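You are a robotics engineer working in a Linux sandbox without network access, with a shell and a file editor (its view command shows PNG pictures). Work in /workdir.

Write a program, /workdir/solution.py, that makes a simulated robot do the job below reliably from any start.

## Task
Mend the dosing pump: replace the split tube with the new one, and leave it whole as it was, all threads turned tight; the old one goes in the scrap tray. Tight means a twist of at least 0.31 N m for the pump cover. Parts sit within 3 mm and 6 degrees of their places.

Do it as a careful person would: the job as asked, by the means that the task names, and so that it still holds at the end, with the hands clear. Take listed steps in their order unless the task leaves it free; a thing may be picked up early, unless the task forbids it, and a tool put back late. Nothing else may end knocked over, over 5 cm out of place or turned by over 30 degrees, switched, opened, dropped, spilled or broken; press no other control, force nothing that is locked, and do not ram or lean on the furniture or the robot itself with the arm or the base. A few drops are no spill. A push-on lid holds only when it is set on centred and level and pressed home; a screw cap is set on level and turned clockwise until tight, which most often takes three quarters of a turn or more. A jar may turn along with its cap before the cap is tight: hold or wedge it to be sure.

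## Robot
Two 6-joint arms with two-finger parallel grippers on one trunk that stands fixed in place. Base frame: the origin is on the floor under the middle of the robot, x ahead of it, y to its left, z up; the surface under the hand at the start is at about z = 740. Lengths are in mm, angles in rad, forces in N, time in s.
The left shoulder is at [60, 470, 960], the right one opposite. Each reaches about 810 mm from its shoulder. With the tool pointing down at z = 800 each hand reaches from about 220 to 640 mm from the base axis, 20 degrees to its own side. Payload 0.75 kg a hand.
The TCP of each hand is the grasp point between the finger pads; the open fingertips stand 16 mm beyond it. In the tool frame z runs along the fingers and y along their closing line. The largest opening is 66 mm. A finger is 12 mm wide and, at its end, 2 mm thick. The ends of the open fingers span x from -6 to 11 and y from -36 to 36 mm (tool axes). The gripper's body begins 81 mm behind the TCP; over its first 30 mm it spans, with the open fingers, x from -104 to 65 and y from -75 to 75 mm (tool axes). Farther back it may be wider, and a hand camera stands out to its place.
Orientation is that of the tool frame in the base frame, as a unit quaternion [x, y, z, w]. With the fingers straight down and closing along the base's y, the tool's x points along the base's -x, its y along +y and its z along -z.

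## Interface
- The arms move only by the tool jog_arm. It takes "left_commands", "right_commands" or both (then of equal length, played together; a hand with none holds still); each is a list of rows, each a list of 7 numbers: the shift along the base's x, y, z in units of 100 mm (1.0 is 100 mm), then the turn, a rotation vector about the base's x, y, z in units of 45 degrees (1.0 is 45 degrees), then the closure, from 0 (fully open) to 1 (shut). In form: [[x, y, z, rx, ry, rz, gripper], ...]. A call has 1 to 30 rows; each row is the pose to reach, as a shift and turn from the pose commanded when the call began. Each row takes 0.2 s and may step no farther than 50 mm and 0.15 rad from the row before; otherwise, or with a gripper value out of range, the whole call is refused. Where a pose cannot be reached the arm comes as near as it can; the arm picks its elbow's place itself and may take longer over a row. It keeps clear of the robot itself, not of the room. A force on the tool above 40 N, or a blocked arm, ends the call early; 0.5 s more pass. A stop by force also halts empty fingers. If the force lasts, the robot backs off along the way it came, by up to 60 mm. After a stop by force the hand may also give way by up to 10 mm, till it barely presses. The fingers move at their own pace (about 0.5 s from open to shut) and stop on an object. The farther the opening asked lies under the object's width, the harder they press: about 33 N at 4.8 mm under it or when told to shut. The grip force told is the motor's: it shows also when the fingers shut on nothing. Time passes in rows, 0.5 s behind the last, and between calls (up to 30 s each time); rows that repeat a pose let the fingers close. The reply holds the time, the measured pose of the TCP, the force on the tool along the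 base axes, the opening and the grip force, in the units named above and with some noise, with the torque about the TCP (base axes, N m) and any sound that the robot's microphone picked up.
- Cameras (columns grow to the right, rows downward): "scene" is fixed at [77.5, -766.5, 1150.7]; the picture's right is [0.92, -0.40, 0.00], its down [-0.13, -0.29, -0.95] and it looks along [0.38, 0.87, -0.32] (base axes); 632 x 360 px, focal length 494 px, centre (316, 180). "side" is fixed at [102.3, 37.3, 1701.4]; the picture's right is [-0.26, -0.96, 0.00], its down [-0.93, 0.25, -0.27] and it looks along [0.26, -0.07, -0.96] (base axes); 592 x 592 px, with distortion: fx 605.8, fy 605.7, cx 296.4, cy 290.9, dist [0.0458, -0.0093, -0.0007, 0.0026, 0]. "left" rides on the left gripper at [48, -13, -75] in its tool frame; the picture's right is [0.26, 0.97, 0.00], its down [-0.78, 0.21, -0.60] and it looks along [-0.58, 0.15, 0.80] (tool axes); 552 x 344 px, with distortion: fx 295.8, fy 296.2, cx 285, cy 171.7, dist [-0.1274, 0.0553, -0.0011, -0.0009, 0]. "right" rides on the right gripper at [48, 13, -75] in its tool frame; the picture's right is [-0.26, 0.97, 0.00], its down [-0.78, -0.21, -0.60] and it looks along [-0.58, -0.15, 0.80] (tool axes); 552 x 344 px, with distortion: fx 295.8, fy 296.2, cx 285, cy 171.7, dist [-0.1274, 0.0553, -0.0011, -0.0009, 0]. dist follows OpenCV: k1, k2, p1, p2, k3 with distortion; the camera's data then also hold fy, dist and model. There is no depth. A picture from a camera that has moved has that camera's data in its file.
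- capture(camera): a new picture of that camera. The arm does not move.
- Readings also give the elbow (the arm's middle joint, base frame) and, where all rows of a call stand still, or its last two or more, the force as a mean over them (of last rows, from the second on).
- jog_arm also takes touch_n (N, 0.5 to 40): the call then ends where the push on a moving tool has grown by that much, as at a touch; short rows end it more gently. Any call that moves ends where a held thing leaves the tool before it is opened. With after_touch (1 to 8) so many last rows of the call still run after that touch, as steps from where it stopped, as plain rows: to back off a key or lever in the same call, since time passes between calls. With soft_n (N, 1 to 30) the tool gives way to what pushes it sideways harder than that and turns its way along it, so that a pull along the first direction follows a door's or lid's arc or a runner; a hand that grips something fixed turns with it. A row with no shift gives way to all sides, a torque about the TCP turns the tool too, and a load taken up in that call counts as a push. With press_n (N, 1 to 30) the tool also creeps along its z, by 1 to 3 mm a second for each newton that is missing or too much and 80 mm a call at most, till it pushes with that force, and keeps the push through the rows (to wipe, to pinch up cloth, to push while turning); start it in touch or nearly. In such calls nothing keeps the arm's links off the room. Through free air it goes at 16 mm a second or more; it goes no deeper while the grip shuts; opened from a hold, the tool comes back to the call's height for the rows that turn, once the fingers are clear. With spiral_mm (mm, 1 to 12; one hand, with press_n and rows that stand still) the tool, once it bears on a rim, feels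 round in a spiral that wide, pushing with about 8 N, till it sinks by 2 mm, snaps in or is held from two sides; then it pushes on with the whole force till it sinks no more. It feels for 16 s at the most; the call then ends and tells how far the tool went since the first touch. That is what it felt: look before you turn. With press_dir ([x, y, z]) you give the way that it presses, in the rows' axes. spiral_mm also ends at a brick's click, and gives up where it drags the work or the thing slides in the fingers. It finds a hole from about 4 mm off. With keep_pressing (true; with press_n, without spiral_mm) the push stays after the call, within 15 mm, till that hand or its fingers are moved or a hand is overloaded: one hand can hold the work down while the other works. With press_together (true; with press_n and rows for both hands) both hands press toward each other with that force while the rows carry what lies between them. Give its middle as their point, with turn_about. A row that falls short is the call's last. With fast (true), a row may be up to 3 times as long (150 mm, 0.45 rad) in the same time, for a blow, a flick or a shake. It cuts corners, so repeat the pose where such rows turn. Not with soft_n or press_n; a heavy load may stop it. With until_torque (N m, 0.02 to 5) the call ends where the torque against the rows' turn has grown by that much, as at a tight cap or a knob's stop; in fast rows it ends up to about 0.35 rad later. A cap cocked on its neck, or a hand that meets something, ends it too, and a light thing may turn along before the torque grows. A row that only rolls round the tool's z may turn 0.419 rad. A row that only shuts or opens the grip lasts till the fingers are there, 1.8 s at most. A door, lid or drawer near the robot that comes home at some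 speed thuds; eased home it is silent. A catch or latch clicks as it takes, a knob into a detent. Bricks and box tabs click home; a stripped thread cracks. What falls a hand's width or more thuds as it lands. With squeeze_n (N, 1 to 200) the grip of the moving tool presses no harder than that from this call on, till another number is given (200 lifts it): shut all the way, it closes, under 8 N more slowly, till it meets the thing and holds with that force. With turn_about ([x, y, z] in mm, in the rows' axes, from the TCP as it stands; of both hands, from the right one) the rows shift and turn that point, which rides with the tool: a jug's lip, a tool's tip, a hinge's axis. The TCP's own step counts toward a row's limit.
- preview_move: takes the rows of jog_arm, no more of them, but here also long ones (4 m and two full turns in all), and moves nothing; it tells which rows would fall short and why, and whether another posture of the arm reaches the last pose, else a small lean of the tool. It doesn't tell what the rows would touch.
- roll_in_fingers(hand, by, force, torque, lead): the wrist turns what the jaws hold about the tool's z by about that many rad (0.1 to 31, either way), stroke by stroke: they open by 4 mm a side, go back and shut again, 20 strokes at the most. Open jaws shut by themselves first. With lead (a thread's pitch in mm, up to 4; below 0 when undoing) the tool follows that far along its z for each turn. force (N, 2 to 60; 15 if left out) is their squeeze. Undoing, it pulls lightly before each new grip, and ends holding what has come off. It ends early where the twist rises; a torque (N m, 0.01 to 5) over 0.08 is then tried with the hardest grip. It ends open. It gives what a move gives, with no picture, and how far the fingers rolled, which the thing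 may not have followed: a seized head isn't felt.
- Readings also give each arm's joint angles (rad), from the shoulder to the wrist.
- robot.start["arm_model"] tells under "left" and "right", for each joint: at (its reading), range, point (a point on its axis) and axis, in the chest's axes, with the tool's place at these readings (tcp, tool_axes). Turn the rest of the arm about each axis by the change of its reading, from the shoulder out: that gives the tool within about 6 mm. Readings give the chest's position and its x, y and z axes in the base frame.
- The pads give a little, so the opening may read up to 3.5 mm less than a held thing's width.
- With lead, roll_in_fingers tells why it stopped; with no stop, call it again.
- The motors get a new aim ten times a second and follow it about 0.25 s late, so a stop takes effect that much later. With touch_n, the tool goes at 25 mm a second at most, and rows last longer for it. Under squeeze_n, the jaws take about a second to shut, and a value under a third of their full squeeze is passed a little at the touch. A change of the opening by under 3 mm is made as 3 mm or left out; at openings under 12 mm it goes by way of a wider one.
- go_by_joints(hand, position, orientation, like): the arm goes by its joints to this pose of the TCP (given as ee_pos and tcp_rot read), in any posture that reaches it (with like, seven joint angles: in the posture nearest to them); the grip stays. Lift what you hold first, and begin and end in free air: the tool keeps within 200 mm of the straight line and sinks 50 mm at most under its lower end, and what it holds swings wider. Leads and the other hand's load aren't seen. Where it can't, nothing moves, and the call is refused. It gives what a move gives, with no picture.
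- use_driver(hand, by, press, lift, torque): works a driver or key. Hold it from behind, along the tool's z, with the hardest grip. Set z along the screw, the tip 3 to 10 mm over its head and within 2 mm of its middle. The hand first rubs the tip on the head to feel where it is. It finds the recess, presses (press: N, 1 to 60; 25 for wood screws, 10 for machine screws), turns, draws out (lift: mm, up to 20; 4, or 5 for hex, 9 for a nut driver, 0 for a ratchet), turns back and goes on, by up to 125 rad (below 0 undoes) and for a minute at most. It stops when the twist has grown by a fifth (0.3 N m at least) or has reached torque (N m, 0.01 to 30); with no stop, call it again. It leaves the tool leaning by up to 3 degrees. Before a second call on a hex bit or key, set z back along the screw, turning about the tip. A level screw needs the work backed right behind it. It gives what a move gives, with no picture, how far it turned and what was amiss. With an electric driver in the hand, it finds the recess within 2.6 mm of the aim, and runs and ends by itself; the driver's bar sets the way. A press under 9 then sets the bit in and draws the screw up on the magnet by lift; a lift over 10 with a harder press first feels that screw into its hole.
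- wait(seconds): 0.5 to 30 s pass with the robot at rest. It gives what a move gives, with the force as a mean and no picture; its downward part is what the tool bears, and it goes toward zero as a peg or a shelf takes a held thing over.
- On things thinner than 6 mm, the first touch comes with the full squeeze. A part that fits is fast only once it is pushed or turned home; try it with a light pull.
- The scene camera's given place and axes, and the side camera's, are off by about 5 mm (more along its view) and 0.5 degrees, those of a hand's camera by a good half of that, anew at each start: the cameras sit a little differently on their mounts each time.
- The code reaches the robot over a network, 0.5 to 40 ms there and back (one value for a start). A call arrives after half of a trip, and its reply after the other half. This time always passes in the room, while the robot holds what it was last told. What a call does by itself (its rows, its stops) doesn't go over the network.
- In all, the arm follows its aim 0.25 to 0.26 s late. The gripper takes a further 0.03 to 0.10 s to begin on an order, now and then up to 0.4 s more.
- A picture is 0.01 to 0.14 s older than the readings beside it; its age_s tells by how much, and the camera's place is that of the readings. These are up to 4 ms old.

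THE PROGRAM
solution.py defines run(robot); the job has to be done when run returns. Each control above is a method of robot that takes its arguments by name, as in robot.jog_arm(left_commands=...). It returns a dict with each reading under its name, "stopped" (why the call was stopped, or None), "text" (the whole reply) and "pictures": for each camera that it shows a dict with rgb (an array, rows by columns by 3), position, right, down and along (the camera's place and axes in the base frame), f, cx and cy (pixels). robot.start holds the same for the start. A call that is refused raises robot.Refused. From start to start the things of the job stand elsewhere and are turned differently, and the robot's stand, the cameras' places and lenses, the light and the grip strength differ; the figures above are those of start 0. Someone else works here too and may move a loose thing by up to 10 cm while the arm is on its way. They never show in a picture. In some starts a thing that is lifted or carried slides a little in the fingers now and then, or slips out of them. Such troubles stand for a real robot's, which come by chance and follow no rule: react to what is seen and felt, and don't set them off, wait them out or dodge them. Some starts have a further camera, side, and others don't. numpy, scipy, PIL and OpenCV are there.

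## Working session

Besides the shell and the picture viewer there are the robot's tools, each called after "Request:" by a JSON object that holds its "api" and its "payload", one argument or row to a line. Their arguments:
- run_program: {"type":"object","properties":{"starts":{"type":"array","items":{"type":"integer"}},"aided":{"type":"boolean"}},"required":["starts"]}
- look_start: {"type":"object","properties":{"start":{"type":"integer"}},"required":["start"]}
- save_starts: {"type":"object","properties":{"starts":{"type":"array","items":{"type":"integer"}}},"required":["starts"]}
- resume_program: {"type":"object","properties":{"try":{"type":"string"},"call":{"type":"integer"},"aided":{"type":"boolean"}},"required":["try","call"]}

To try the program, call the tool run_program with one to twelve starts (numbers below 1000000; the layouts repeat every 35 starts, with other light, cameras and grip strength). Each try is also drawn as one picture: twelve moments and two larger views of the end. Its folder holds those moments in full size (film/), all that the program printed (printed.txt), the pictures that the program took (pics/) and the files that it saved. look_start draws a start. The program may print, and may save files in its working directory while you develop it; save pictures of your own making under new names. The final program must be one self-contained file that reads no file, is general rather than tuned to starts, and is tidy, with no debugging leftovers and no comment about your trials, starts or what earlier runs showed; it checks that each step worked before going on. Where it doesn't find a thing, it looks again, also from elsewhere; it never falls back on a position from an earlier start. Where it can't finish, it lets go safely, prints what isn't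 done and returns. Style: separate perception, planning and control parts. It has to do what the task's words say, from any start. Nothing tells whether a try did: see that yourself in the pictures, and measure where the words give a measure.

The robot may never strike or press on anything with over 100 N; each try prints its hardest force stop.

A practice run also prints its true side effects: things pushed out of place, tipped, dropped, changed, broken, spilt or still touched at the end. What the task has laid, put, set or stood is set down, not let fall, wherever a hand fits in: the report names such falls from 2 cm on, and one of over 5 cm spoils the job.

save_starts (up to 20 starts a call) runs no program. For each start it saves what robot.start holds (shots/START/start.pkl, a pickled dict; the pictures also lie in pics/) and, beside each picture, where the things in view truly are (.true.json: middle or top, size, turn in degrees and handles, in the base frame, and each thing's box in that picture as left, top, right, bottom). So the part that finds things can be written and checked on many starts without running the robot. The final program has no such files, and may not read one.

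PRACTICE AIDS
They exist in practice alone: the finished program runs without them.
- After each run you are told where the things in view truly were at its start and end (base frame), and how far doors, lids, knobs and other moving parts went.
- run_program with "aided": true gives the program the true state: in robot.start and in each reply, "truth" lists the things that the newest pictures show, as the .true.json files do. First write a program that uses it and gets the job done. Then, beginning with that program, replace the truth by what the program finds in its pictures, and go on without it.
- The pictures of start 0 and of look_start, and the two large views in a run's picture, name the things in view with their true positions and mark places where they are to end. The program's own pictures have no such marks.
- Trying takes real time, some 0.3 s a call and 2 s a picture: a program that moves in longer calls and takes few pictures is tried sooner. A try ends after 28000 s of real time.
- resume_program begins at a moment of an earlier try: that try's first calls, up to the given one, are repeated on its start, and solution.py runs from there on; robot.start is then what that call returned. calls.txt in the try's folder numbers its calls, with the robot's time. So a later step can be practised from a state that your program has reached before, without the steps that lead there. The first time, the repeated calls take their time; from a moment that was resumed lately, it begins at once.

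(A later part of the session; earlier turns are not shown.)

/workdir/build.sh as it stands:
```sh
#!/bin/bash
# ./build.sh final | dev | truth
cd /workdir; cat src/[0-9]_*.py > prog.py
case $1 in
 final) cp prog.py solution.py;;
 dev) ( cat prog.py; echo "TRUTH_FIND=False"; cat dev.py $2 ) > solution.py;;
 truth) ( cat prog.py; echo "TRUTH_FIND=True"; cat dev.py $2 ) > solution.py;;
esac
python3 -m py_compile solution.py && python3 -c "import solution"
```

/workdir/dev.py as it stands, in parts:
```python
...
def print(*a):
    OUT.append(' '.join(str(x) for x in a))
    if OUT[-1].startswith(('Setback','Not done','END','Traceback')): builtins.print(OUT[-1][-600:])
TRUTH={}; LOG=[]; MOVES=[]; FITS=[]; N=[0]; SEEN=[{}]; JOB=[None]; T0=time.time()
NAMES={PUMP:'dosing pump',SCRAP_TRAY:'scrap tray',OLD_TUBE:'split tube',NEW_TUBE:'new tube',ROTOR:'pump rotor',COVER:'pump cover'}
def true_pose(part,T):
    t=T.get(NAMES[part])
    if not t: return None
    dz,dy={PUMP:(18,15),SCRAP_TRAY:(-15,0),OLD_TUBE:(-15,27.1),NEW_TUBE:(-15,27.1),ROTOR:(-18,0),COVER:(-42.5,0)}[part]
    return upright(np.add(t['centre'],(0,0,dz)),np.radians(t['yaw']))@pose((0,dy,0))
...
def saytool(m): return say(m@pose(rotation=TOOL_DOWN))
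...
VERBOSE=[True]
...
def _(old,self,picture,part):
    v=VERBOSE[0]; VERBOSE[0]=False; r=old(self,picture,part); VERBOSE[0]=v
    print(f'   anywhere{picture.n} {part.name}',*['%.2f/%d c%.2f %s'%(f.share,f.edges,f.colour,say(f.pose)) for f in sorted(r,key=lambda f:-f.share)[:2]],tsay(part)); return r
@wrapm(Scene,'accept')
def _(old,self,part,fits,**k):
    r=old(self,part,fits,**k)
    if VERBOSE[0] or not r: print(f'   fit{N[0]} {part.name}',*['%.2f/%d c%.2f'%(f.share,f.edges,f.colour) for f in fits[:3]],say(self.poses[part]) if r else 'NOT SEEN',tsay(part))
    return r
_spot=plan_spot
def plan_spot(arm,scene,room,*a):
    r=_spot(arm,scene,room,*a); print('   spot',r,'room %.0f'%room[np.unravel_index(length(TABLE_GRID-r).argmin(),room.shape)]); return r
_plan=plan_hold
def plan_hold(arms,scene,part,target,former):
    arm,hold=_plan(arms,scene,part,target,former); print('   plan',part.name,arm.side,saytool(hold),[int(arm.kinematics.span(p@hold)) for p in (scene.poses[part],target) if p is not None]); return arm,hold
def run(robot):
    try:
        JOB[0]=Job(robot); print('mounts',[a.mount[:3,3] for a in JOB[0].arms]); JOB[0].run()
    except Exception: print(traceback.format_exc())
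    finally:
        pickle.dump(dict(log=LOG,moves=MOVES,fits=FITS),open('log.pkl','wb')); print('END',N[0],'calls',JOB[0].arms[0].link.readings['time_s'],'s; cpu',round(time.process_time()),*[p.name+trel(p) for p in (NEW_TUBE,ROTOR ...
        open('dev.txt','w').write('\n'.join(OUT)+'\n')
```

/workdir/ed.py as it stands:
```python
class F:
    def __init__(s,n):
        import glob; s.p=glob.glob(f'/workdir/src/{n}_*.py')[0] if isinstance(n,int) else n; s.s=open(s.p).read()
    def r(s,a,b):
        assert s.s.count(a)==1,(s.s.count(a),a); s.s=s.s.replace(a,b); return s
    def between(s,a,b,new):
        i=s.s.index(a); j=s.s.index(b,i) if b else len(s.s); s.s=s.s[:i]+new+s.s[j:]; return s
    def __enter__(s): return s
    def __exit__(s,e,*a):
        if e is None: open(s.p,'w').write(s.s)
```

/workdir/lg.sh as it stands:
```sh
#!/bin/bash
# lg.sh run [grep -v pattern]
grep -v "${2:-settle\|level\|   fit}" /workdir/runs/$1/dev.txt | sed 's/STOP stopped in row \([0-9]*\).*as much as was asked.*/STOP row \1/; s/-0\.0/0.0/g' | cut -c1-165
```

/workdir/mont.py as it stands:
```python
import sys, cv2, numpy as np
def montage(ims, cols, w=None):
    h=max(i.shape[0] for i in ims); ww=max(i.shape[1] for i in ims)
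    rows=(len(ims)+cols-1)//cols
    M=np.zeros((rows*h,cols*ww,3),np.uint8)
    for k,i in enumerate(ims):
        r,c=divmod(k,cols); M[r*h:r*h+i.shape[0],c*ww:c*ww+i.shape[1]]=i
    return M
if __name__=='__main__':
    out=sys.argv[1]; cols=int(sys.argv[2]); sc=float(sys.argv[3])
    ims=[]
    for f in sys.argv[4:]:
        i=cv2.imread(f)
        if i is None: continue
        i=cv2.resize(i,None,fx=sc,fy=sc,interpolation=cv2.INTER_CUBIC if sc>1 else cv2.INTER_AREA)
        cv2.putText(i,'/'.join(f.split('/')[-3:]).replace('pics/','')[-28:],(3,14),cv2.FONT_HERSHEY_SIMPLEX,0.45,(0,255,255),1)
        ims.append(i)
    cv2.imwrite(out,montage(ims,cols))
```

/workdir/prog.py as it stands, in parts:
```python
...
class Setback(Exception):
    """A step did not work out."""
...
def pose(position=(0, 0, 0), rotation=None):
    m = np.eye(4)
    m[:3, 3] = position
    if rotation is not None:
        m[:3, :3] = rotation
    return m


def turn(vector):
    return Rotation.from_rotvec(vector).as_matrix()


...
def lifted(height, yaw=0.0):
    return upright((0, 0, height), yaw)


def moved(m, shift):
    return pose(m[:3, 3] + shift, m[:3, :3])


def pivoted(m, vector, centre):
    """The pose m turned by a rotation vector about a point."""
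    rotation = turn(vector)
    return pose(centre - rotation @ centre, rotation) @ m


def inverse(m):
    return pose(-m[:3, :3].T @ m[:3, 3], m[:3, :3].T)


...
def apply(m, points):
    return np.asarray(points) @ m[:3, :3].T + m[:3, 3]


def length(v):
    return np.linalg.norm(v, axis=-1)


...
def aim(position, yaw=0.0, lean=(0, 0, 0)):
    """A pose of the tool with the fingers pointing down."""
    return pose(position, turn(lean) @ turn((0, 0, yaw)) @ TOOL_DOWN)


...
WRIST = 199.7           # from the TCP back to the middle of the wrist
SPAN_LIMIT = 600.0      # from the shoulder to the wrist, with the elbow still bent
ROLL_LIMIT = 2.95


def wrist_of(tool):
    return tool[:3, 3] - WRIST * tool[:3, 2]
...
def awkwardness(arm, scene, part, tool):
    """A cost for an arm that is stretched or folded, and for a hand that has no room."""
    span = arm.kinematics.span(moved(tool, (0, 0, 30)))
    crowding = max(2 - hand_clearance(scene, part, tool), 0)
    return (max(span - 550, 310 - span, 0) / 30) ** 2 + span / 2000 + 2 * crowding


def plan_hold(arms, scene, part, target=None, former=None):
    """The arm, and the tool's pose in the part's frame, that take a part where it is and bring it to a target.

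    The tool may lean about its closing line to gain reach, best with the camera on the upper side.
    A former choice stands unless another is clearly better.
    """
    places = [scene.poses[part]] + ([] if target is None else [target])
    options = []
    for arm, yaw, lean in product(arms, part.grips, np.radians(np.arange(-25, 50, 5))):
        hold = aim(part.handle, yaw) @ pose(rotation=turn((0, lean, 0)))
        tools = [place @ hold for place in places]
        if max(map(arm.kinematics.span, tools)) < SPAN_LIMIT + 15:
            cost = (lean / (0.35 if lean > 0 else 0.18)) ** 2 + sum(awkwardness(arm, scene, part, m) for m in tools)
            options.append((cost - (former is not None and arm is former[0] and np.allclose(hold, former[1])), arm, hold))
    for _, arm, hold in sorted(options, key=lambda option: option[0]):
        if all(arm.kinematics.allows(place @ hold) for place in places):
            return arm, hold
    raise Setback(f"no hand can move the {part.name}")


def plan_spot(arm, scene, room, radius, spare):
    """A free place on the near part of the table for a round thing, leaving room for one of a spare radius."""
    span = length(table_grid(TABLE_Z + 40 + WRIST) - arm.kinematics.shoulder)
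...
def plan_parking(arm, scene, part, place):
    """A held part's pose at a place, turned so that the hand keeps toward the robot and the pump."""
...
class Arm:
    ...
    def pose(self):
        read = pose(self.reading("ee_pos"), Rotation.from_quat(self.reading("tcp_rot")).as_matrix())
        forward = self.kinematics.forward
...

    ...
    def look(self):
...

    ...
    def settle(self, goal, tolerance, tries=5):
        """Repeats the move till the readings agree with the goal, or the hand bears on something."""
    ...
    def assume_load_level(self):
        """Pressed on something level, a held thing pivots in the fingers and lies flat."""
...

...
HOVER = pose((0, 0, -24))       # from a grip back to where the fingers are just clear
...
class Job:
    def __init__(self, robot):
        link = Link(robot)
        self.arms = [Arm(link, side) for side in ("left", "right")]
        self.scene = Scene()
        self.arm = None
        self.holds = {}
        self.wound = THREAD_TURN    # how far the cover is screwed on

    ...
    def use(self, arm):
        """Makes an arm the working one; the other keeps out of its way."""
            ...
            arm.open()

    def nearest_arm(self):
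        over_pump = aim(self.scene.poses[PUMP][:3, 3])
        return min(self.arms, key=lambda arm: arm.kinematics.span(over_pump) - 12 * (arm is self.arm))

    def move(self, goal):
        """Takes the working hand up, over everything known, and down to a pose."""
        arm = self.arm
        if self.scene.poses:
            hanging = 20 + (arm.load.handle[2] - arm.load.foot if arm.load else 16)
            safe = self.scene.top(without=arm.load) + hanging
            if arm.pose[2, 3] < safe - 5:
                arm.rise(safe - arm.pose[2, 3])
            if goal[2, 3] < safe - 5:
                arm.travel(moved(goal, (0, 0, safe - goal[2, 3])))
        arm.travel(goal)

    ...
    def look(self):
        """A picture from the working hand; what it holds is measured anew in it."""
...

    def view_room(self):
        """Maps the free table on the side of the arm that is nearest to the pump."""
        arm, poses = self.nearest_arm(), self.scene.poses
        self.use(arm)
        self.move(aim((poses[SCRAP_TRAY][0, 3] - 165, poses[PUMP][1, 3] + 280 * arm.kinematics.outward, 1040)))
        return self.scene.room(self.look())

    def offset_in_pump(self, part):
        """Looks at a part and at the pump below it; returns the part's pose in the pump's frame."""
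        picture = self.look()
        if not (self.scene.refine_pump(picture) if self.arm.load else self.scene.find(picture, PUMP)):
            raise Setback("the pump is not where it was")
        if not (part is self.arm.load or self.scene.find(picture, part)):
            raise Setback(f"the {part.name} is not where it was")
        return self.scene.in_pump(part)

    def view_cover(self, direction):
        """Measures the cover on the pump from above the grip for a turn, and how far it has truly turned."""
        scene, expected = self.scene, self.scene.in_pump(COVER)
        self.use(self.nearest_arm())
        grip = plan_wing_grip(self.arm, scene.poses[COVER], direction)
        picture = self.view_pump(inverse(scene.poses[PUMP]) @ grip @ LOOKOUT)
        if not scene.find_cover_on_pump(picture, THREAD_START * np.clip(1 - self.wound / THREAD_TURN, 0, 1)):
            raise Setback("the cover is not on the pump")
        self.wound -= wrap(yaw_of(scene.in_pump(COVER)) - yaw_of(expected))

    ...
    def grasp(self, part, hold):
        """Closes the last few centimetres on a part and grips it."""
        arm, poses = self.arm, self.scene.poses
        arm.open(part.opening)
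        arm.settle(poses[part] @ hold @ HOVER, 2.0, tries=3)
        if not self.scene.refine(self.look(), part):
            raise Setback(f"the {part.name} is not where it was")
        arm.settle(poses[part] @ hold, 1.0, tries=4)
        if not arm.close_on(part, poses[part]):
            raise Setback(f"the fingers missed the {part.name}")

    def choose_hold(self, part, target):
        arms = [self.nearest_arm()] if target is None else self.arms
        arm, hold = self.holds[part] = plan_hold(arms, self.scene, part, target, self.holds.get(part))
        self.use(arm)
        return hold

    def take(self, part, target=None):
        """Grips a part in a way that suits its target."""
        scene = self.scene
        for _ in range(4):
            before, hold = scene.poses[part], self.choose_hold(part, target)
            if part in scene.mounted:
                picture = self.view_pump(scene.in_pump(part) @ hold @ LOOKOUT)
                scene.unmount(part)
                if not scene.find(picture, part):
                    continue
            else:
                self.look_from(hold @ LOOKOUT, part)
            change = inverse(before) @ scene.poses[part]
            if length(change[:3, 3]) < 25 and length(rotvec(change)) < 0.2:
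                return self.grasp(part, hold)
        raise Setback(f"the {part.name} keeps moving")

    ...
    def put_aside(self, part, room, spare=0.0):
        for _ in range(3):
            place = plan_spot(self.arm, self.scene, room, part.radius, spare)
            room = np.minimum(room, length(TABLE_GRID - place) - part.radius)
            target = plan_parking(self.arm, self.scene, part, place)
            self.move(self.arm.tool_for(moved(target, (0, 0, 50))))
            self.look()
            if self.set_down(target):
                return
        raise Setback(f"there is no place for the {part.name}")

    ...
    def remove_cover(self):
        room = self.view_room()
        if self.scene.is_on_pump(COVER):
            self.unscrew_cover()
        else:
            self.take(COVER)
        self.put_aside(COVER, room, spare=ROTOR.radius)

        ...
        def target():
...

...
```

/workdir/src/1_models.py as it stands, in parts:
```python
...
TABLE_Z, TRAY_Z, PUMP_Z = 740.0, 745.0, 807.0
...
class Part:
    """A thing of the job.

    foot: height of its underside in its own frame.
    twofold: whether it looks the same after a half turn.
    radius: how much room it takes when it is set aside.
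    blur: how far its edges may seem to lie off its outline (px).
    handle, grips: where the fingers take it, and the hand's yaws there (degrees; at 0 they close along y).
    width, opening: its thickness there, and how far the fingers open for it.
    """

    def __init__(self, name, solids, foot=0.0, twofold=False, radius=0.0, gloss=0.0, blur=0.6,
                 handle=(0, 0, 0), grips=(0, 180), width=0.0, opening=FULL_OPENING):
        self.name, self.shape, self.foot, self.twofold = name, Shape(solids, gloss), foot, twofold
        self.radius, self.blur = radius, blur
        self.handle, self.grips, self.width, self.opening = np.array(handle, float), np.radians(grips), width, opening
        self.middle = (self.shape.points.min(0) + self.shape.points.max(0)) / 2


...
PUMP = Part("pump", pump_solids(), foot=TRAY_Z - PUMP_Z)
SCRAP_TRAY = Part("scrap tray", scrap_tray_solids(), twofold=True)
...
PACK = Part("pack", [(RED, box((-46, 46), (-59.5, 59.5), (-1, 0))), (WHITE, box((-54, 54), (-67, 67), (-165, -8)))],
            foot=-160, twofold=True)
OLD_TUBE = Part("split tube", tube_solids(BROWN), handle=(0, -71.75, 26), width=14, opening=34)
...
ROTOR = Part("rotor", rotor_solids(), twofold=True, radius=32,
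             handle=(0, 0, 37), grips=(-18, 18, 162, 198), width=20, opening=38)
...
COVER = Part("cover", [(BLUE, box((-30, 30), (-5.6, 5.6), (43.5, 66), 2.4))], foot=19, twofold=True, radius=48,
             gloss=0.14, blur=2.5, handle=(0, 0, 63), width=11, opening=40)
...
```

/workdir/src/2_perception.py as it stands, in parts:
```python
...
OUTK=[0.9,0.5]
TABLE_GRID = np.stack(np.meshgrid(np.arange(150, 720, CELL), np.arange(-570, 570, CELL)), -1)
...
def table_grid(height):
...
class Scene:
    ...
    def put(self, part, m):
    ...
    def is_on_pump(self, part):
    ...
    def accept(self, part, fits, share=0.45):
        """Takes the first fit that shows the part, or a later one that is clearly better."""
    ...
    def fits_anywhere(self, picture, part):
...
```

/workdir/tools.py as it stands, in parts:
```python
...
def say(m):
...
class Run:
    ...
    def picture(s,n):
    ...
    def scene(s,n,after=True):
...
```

```bash
cd /workdir; cat > e1.py <<'E'
from ed import F
with F(1) as f:
    f.r('''        self.middle = (self.shape.points.min(0) + self.shape.points.max(0)) / 2
''','''        self.middle = (self.shape.points.min(0) + self.shape.points.max(0)) / 2

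    def clamped(self, held):
        """Its pose in the tool's frame once the pads have centred it and lie flat on it."""
        face = max((held[:3, :3] @ turn((0, 0, yaw))[:, 1] for yaw in self.grips), key=lambda normal: normal[1])
        handle = apply(held, self.handle)
        return moved(pivoted(held, np.cross(face, (0, 1, 0)), handle), (0, -handle[1], 0))
''')
with F(2) as f:
    f.r("OUTK=[0.9,0.5]\n","")
    f.r("(1 - OUTK[0] * beyond * (length(own) > OUTK[1]) * (contrast > 0.3))","(1 - 0.8 * beyond * (np.minimum(length(own), 1.5 * contrast) > 0.5))")
with F(3) as f:
    f.between("def plan_spot(","def plan_parking(",'''def plan_spot(arm, scene, room, radius, spare=0.0):
    """A free place on the near part of the table for a round thing, if possible leaving room for a spare radius."""
    span = length(table_grid(TABLE_Z + 40 + WRIST) - arm.kinematics.shoulder)
    ahead = TABLE_GRID[..., 0] - scene.poses[SCRAP_TRAY][0, 3]
    allowed = (span > 250) & (span < 550) & (ahead > -112) & (ahead < 15) & (room > 15)
    places, room = TABLE_GRID[allowed][::3], room[allowed][::3]
    if not (room > radius - 6).any():
        return None
    left_over = np.minimum(room, length(places[:, None] - places) - radius).max(1) - spare
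    margin = np.minimum(np.minimum(room - radius, np.maximum(left_over, 0)), 25)
    return places[np.argmax(margin - 0.03 * length(places - scene.poses[PUMP][:2, 3]) - 0.03 * ahead[allowed][::3])]


''')
with F(4) as f:
    f.r('''            held = inverse(self.pose) @ part_pose
            self.load, self.load_pose = part, moved(held, (0, -apply(held, part.handle)[1], 0))
''','''            self.load, self.load_pose = part, part.clamped(inverse(self.pose) @ part_pose)
''')
with F(5) as f:
    f.r('''        self.wound += arm.rolled - start
''','''        self.wound += arm.rolled - start
        arm.assume_load_level()
''')
E
python3 e1.py; ./build.sh dev; cat > t4.py <<'E'
from tools import *
import time
for d in sorted(glob.glob('runs/0[12][7-9012]_*')):
    try: r=Run(d[5:])
    except Exception: continue
    for n in [n for n in sorted(r.log) if not any(f[0]==n for f in r.fits)][:2]:
        e=r.log[n]; sc=r.scene(n,False); p=r.picture(n); t=time.time()
        fits=sc.fits_anywhere(p,PACK); ok=sc.accept(PACK,fits); T=e['truth'].get('detergent pack'); s=e['truth'].get('scrap tray')
        print(r.name,n,e['side'][0],ok and say(sc.poses[PACK]),T and T['centre'][:2],['%.2f/%d c%.2f'%(f.share,f.edges,f.colour) for f in fits],'scrap',sc.poses[SCRAP_TRAY][:2,3].round(),s and s['centre'][:2],'%.1fs'%(time.time()-t))
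E
python3 t4.py | cut -c1-200
```

```text
017_start0 16 r (563.9 -518.6 905.0|-0.4 -0.1 88.4) [565.0, -504.0] ['1.00/57 c0.52', '1.00/57 c0.52', '0.67/45 c0.57', '0.67/45 c0.55'] scrap [ 402. -201.] [397.0, -193.0] 0.4s
017_start2 18 l False [614.0, -454.0] [] scrap [ 430. -119.] [428.0, -126.0] 0.4s
017_start23 21 r (577.3 -384.3 905.3|0.3 -0.0 92.0) [564.0, -404.0] ['1.00/76 c0.75', '1.00/76 c0.74', '0.60/93 c0.45', '0.59/93 c0.45', '0.64/95 c0.48', '0.62/97 c0.46'] scrap [ 397. -178.] [390.0, -
018_start2 18 l False [614.0, -454.0] [] scrap [ 430. -119.] [428.0, -126.0] 0.3s
018_start3 15 l False [614.0, -454.0] [] scrap [ 440. -172.] [438.0, -163.0] 0.2s
018_start4 15 l False [614.0, -404.0] [] scrap [456. -97.] [446.0, -87.0] 0.2s
018_start6 16 r (628.3 -450.1 903.8|-0.2 -0.1 92.1) [614.0, -454.0] ['0.77/120 c0.67', '0.78/121 c0.67', '1.00/77 c0.41', '0.99/77 c0.41'] scrap [ 461. -194.] [438.0, -192.0] 0.4s
020_start1 16 r (617.7 -446.8 905.9|-0.3 -0.3 90.9) [614.0, -454.0] ['1.00/55 c0.57', '1.00/55 c0.57'] scrap [ 424. -165.] [429.0, -172.0] 0.4s
020_start2 18 l False [614.0, -454.0] [] scrap [ 429. -118.] [428.0, -126.0] 0.3s
020_start23 21 r (577.4 -384.9 905.8|0.2 -0.0 91.9) [564.0, -404.0] ['0.99/76 c0.73', '1.00/76 c0.73', '0.59/93 c0.45', '0.58/93 c0.45', '0.64/95 c0.47', '0.64/95 c0.47'] scrap [ 396. -179.] [390.0, -
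020_start5 19 l False [564.0, -355.0] [] scrap [420. -72.] [382.0, -69.0] 0.3s
020_start6 16 r (628.7 -449.6 904.0|-0.3 -0.1 -87.9) [614.0, -454.0] ['0.75/118 c0.67', '0.75/118 c0.67', '1.00/76 c0.41', '1.00/76 c0.42'] scrap [ 457. -191.] [438.0, -192.0] 0.4s
021_start1 15 l False [614.0, -454.0] [] scrap [ 424. -166.] [429.0, -172.0] 0.3s
021_start1 81 l False [614.0, -454.0] [] scrap [ 424. -166.] [430.0, -172.0] 0.3s
021_start15 20 r (613.7 -524.7 903.2|0.1 0.1 86.6) [614.0, -505.0] ['1.00/74 c0.70', '1.00/75 c0.70', '0.79/129 c0.68', '0.79/129 c0.67', '0.74/62 c0.69', '0.76/62 c0.69'] scrap [ 501. -262.] [455.0, 
021_start15 66 r (614.9 -527.2 906.3|-0.2 -0.2 86.5) [614.0, -505.0] ['1.00/74 c0.69', '1.00/74 c0.70', '0.79/129 c0.68', '0.80/129 c0.68', '0.72/61 c0.69', '0.72/61 c0.69'] scrap [ 501. -262.] [455.0
021_start23 17 r (572.1 -388.3 902.7|-0.1 0.7 92.0) [564.0, -404.0] ['1.00/75 c0.74', '1.00/75 c0.74', '0.56/91 c0.45', '0.59/91 c0.45', '0.63/93 c0.48', '0.63/93 c0.48'] scrap [ 388. -181.] [390.0, -
021_start23 65 r (579.2 -385.5 906.2|-0.1 -0.2 92.1) [564.0, -404.0] ['1.00/74 c0.73', '1.00/74 c0.74', '0.56/90 c0.46', '0.56/90 c0.45', '0.62/92 c0.47'] scrap [ 388. -181.] [390.0, -187.0] 0.3s
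021_start28 15 l False [664.0, -355.0] [] scrap [ 494. -108.] [487.0, -102.0] 0.2s
021_start28 61 l False [664.0, -355.0] [] scrap [ 494. -108.] [488.0, -103.0] 0.2s
022_start19 16 l False [564.0, -404.0] [] scrap [ 392. -122.] [389.0, -125.0] 0.2s
022_start19 76 l False [564.0, -404.0] [] scrap [ 392. -122.] [389.0, -125.0] 0.2s
022_start20 20 r (324.1 -314.3 844.9|-0.9 -0.2 -99.1) [564.0, -505.0] ['0.63/118 c0.61', '0.62/119 c0.60', '0.74/70 c0.50', '0.62/74 c0.43'] scrap [ 391. -303.] [387.0, -271.0] 0.3s
022_start20 65 r (327.3 -317.4 844.7|-1.0 -0.2 -99.0) [564.0, -505.0] ['0.61/114 c0.61', '0.63/113 c0.61', '0.55/80 c0.38', '0.54/81 c0.37'] scrap [ 391. -303.] [387.0, -271.0] 0.4s
022_start25 16 r (574.2 -395.6 906.5|-0.1 -0.5 91.9) [565.0, -404.0] ['1.00/82 c0.70', '1.00/82 c0.71', '0.56/97 c0.47', '0.57/97 c0.47', '0.67/119 c0.69', '0.69/118 c0.68'] scrap [ 421. -192.] [407.0
022_start25 64 r (569.7 -395.5 903.1|-0.0 0.1 91.9) [565.0, -404.0] ['1.00/81 c0.71', '1.00/81 c0.71', '0.58/97 c0.47', '0.59/97 c0.47', '0.70/121 c0.68', '0.67/122 c0.67'] scrap [ 421. -192.] [407.0,
022_start26 15 l False [564.0, -355.0] [] scrap [410. -97.] [400.0, -92.0] 0.3s
022_start26 78 l False [564.0, -355.0] [] scrap [410. -97.] [401.0, -93.0] 0.3s
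022_start29 15 l False [664.0, -404.0] [] scrap [ 528. -140.] [512.0, -135.0] 0.3s
022_start29 61 l False [664.0, -404.0] [] scrap [ 528. -140.] [513.0, -136.0] 0.3s
022_start30 16 r (625.5 -452.0 905.2|-0.4 -0.1 91.8) [614.0, -454.0] ['1.00/78 c0.62', '1.00/78 c0.62', '0.53/96 c0.44', '0.67/115 c0.68', '0.65/115 c0.68'] scrap [ 454. -233.] [448.0, -232.0] 0.4s
022_start30 63 r (625.2 -451.2 903.5|-0.3 0.1 91.7) [614.0, -454.0] ['0.99/77 c0.64', '1.00/77 c0.64', '0.56/94 c0.43', '0.53/94 c0.42'] scrap [ 454. -233.] [448.0, -231.0] 0.4s
022_start32 15 l False [564.0, -505.0] [] scrap [ 409. -177.] [403.0, -172.0] 0.2s
022_start32 79 l False [564.0, -505.0] [] scrap [ 409. -177.] [403.0, -172.0] 0.2s
022_start39 15 l False [615.0, -404.0] [] scrap [456. -98.] [446.0, -86.0] 0.2s
022_start39 60 l False [615.0, -404.0] [] scrap [456. -98.] [446.0, -87.0] 0.2s
```

```bash
cd /workdir; cat > e1.py <<'E'
from ed import F
with F(1) as f:
    f.r("foot=-160, twofold=True)","foot=-160, twofold=True, radius=110)")
    f.r("radius: how much room it takes when it is set aside.","radius: how much room it takes on the table.")
with F(3) as f:
    f.between("def plan_hold(","def plan_spot(",'''def plan_hold(arms, scene, part, target=None, former=None):
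    """The arm, and the tool's pose in the part's frame, that take a part where it is and bring it to a target.

    The tool may lean about its closing line to gain reach or room, best with the camera on the upper side.
    A twofold part may be taken for its half turn. A former choice stands unless another is clearly better.
    """
    halves = (0, np.pi) if part.twofold and target is not None and not scene.is_on_pump(part) else (0,)
    options = []
    for arm, half, yaw, lean in product(arms, halves, part.grips, np.radians(np.arange(-25, 50, 5))):
        hold = aim(part.handle, yaw) @ pose(rotation=turn((0, lean, 0)))
        tools = [scene.poses[part] @ lifted(0, half) @ hold] + ([] if target is None else [target @ hold])
        if max(map(arm.kinematics.span, tools)) < SPAN_LIMIT + 15:
            cost = (lean / (0.35 if lean > 0 else 0.18)) ** 2 + sum(awkwardness(arm, scene, part, m) for m in tools)
            cost -= former is not None and arm is former.arm and not half and np.allclose(hold, former.hold)
            options.append((cost, tools, Choice(arm, hold, half)))
    for _, tools, choice in sorted(options, key=lambda option: option[0]):
        if all(map(choice.arm.kinematics.allows, tools)):
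            return choice
    raise Setback(f"no hand can move the {part.name}")


''')
    f.r('''ROLL_LIMIT = 2.95
''','''ROLL_LIMIT = 2.95

Choice = namedtuple("Choice", "arm hold half_turn")
''')
with F(5) as f:
    f.between("    def nearest_arm(self):","    def move(self",'''    def arms_by_reach(self, part):
        """Both arms, first the one that is nearer to a part."""
        above = aim(self.scene.poses[part][:3, 3])
        return sorted(self.arms, key=lambda arm: arm.kinematics.span(above) - 12 * (arm is self.arm))

''')
    f.r("        self.use(self.nearest_arm())\n","        self.use(self.arms_by_reach(PUMP)[0])\n")
    f.between("    def view_room(self):","    def offset_in_pump(",'''    def view_room(self, arm):
        """Maps the free table on an arm's side, and looks out for the tall pack there."""
        scene, outward = self.scene, arm.kinematics.outward
        self.use(arm)
        for ahead, aside in ((-125, 360), (-165, 280)):
            self.move(aim((scene.poses[SCRAP_TRAY][0, 3] + ahead, scene.poses[PUMP][1, 3] + aside * outward, 1040)))
            picture = self.look()
            scene.accept(PACK, scene.fits_anywhere(picture, PACK), share=0.85)
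        return scene.room(picture)

''')
    f.r('''        arm.settle(poses[part] @ hold @ HOVER, 2.0, tries=3)
''','''        hover = poses[part] @ hold @ HOVER
        arm.settle(hover, 2.0, tries=3)
        if length(arm.pose[:3, 3] - hover[:3, 3]) > 15:
            raise Setback(f"the hand is held off the {part.name}")
''')
    f.between("    def choose_hold(","    def take(",'''    def choose_hold(self, part, target):
        """Picks the arm and the hold for a part; with no target the working arm stays."""
        arms = [self.arm] if target is None else self.arms
        choice = self.choices[part] = plan_hold(arms, self.scene, part, target, self.choices.get(part))
        self.scene.put(part, self.scene.poses[part] @ lifted(0, choice.half_turn))
        self.use(choice.arm)
        return choice.hold

''')
    f.r("self.holds = {}","self.choices = {}")
    f.r("before, hold = scene.poses[part], self.choose_hold(part, target)\n","hold = self.choose_hold(part, target)\n            before = scene.poses[part]\n")
    f.r('''            place = plan_spot(self.arm, self.scene, room, part.radius, spare)
''','''            place = plan_spot(self.arm, self.scene, room, part.radius, spare)
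            if place is None:
                break
''')
    f.r("        room = self.view_room()\n        if self.scene.is_on_pump(COVER):","        room = self.view_room(self.arms_by_reach(COVER)[0])\n        if self.scene.is_on_pump(COVER):")
    f.r('''        room = self.view_room()
        self.take(ROTOR)
''','''        for arm in self.arms_by_reach(ROTOR):
            room = self.view_room(arm)
            if plan_spot(arm, self.scene, room, ROTOR.radius + 4) is not None:
                break
        self.take(ROTOR)
''')
with F('dev.py') as f:
    f.r("NAMES={PUMP:","NAMES={PACK:'detergent pack',PUMP:")
    f.r("dz,dy={PUMP:","dz,dy={PACK:(83,0),PUMP:")
    f.between("def plan_spot(arm,scene","_plan=plan_hold","""def plan_spot(arm,scene,room,*a):
    r=_spot(arm,scene,room,*a); print('   spot',r,r is not None and 'room %.0f'%room[np.unravel_index(length(TABLE_GRID-r).argmin(),room.shape)]); return r
""")
    f.between("    arm,hold=_plan(","def run(robot)","""    c=_plan(arms,scene,part,target,former); arm,hold,h=c; print('   plan',part.name,arm.side,saytool(hold),'half' if h else '',[int(arm.kinematics.span(p@hold)) for p in (scene.poses[part]@lifted(0,h),target) if p is not None]); return c
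""")
    f.r("    if VERBOSE[0] or not r: print(","    if (VERBOSE[0] or not r) and (r or part is not PACK): print(")
    f.r("    print(f'   anywhere{picture.n}","    if part is not PACK: print(f'   anywhere{picture.n}")
E
python3 e1.py; ./build.sh dev; grep -n "nearest_arm\|self.holds" src/*.py; ./lg.sh 022_start20 "level\|settle" | sed -n '/anywhere187/,$p' | head -40 | cut -c1-150
```

```text
   anywhere187 rotor T(288 -188 748|t33 y53)
   fit187 rotor 0.07/110 c0.08 0.35/103 c0.26 NOT SEEN T(288 -188 748|t33 y53)
   anywhere190 rotor T(288 -188 748|t33 y53)
   fit190 rotor 0.37/78 c0.23 0.45/73 c0.25 (288.4 -210.5 751.8|1.9 -4.1 72.4) T(288 -188 748|t33 y53)
   anywhere193 rotor T(288 -188 748|t33 y53)
   fit193 rotor 0.21/119 c0.18 0.26/112 c0.19 NOT SEEN T(288 -188 748|t33 y53)
   anywhere196 rotor T(288 -188 748|t33 y53)
   fit196 rotor 0.43/76 c0.23 0.38/78 c0.23 NOT SEEN T(288 -188 748|t33 y53)
   fit198 rotor 0.74/70 c0.41 0.85/71 c0.41 (281.7 -208.6 746.7|-4.6 -9.4 56.6) T(288 -188 748|t33 y53)
   fit201 rotor 0.22/114 c0.25 0.90/105 c0.43 (297.0 -209.2 749.4|-27.8 -13.3 48.8) T(288 -188 748|t33 y53)
   plan rotor right (0.0 0.0 37.0|0.0 0.0 18.0) [413, 493]
   fit205 rotor 0.44/113 c0.34 0.89/127 c0.36 (296.0 -208.8 752.4|-28.0 -14.2 50.1) T(288 -188 748|t33 y53)
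   fit209 rotor 0.83/149 c0.30 (294.7 -207.3 752.4|-28.0 -14.3 50.0) T(288 -188 748|t33 y53)
[212] close_on r (288.4 -191.7 783.7|-28.1 -14.7 67.6) s412 F 0 -1 5 M 0.02 0.05 0.01 tw0.01 w 20.2
[217] rel rotor (2.7 -2.9 44.1|-0.6 0.1 1.9) T(2 -3 43|t1 y0) 0.90 0.56 F -4 -5 0
[220] rel rotor (0.7 2.2 33.5|0.3 -0.2 -0.5) T(1 2 32|t1 y-3) 0.87 0.57 F 8 9 -3
[223] rel rotor (-0.6 -0.5 23.1|-0.1 0.7 -0.2) T(-1 -1 21|t1 y-2) 0.88 0.58 F 2 2 4
[227] press r (386.6 -105.7 845.8|-0.9 -0.1 -87.7) s498 F -1 -3 23 M -0.43 0.59 0.11 tw0.12 w 20.0
[228] rel rotor (0.2 0.0 1.8|0.1 1.2 -0.2) T(-0 0 0|t1 y-2) 0.81 0.48 F -1 -3 23
   anywhere234 pump 0.65/485 c0.51 (382.6 -108.1 807.9|0.2 0.8 -102.1) T(383.9 -97.3 807|t0 y-95)
[234] rel rotor (0.7 -0.2 0.5|0.7 0.1 1.1) T(-0 0 0|t0 y1) 0.65 0.65 0.93 0.98 F -9 -11 -1
   fit235 new tube 0.72/138 c0.37 (382.8 -106.6 809.0|0.2 1.5 -101.1) T(385 -96.8 807|t0 y-96)
Done: fit the rotor.
   plan cover right (0.0 0.0 63.0|0.0 0.0 0.0) [328, 499]
   fit237 pump 0.81/589 c0.49 (382.0 -107.7 808.1|-0.4 1.6 -102.2) T(383.9 -97.3 807|t0 y-95)
   plan cover right (0.0 0.0 63.0|0.0 0.0 0.0) [328, 504]
   fit240 cover 1.00/87 c0.72 1.00/88 c0.71 (384.0 -437.3 718.5|0.0 0.0 -90.3) T(385 -427 720.5|t0 y-84)
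   fit245 cover 1.00/126 c0.69 (385.8 -436.4 718.8|0.0 0.0 -90.2) T(385 -427 720.5|t0 y-84)
[248] close_on r (384.8 -436.4 781.4|0.0 -0.1 -90.0) s326 F 6 0 0 M -0.11 -0.15 0.07 tw0.07 w 10.8
[251] rel cover (2.1 -4.1 39.7|-0.3 -0.1 0.4) T(-0 -2 40|t2 y-1) 0.97 0.97 0.65 F -10 -10 -2
[253] rel cover (-0.6 -0.1 34.2|0.1 0.0 -0.4) T(-2 1 34|t3 y-1) 1.00 1.00 0.65 F -9 -9 -2
[258] rel cover (-0.3 -0.1 10.6|0.0 0.2 -6.5) T(-2 1 10|t2 y-7) 1.00 1.00 0.58 F 1 0 -6
[259] press r (394.8 -103.7 884.2|0.2 -0.6 -108.8) s509 F 1 1 9 M -0.42 0.3 0.06 tw0.06 w 10.8
[260] rel cover (-2.1 1.9 8.1|0.2 0.1 -6.9) T(-4 3 8|t2 y-8) 0.98 1.00 0.55 F 1 1 9
[265] rel cover (-0.7 -0.4 10.0|-0.2 0.2 -6.6) T(-2 1 10|t2 y-7) 0.98 1.00 0.57 F 4 4 -4
[266] press r (393.0 -103.8 882.2|0.5 -0.6 -108.7) s507 F 1 2 9 M -0.51 0.22 0.05 tw0.05 w 10.8
[267] rel cover (-1.8 0.1 7.1|0.0 0.1 -7.1) T(-2 1 6|t0 y-8) 0.97 0.96 0.54 F 1 2 9
[272] rel cover (-0.6 1.4 13.5|0.1 0.3 -6.9) T(-0 2 12|t2 y-7) 0.98 1.00 0.52 F 4 6 -2
[276] rel cover (1.0 -0.4 9.4|-0.2 -0.1 -6.9) T(-0 0 8|t3 y-7) 0.98 1.00 0.56 F -6 -8 0
[280] rel cover (-1.0 -0.5 9.2|0.1 0.0 -6.5) T(-1 -0 8|t2 y-7) 0.98 1.00 0.56 F 9 11 -2
```

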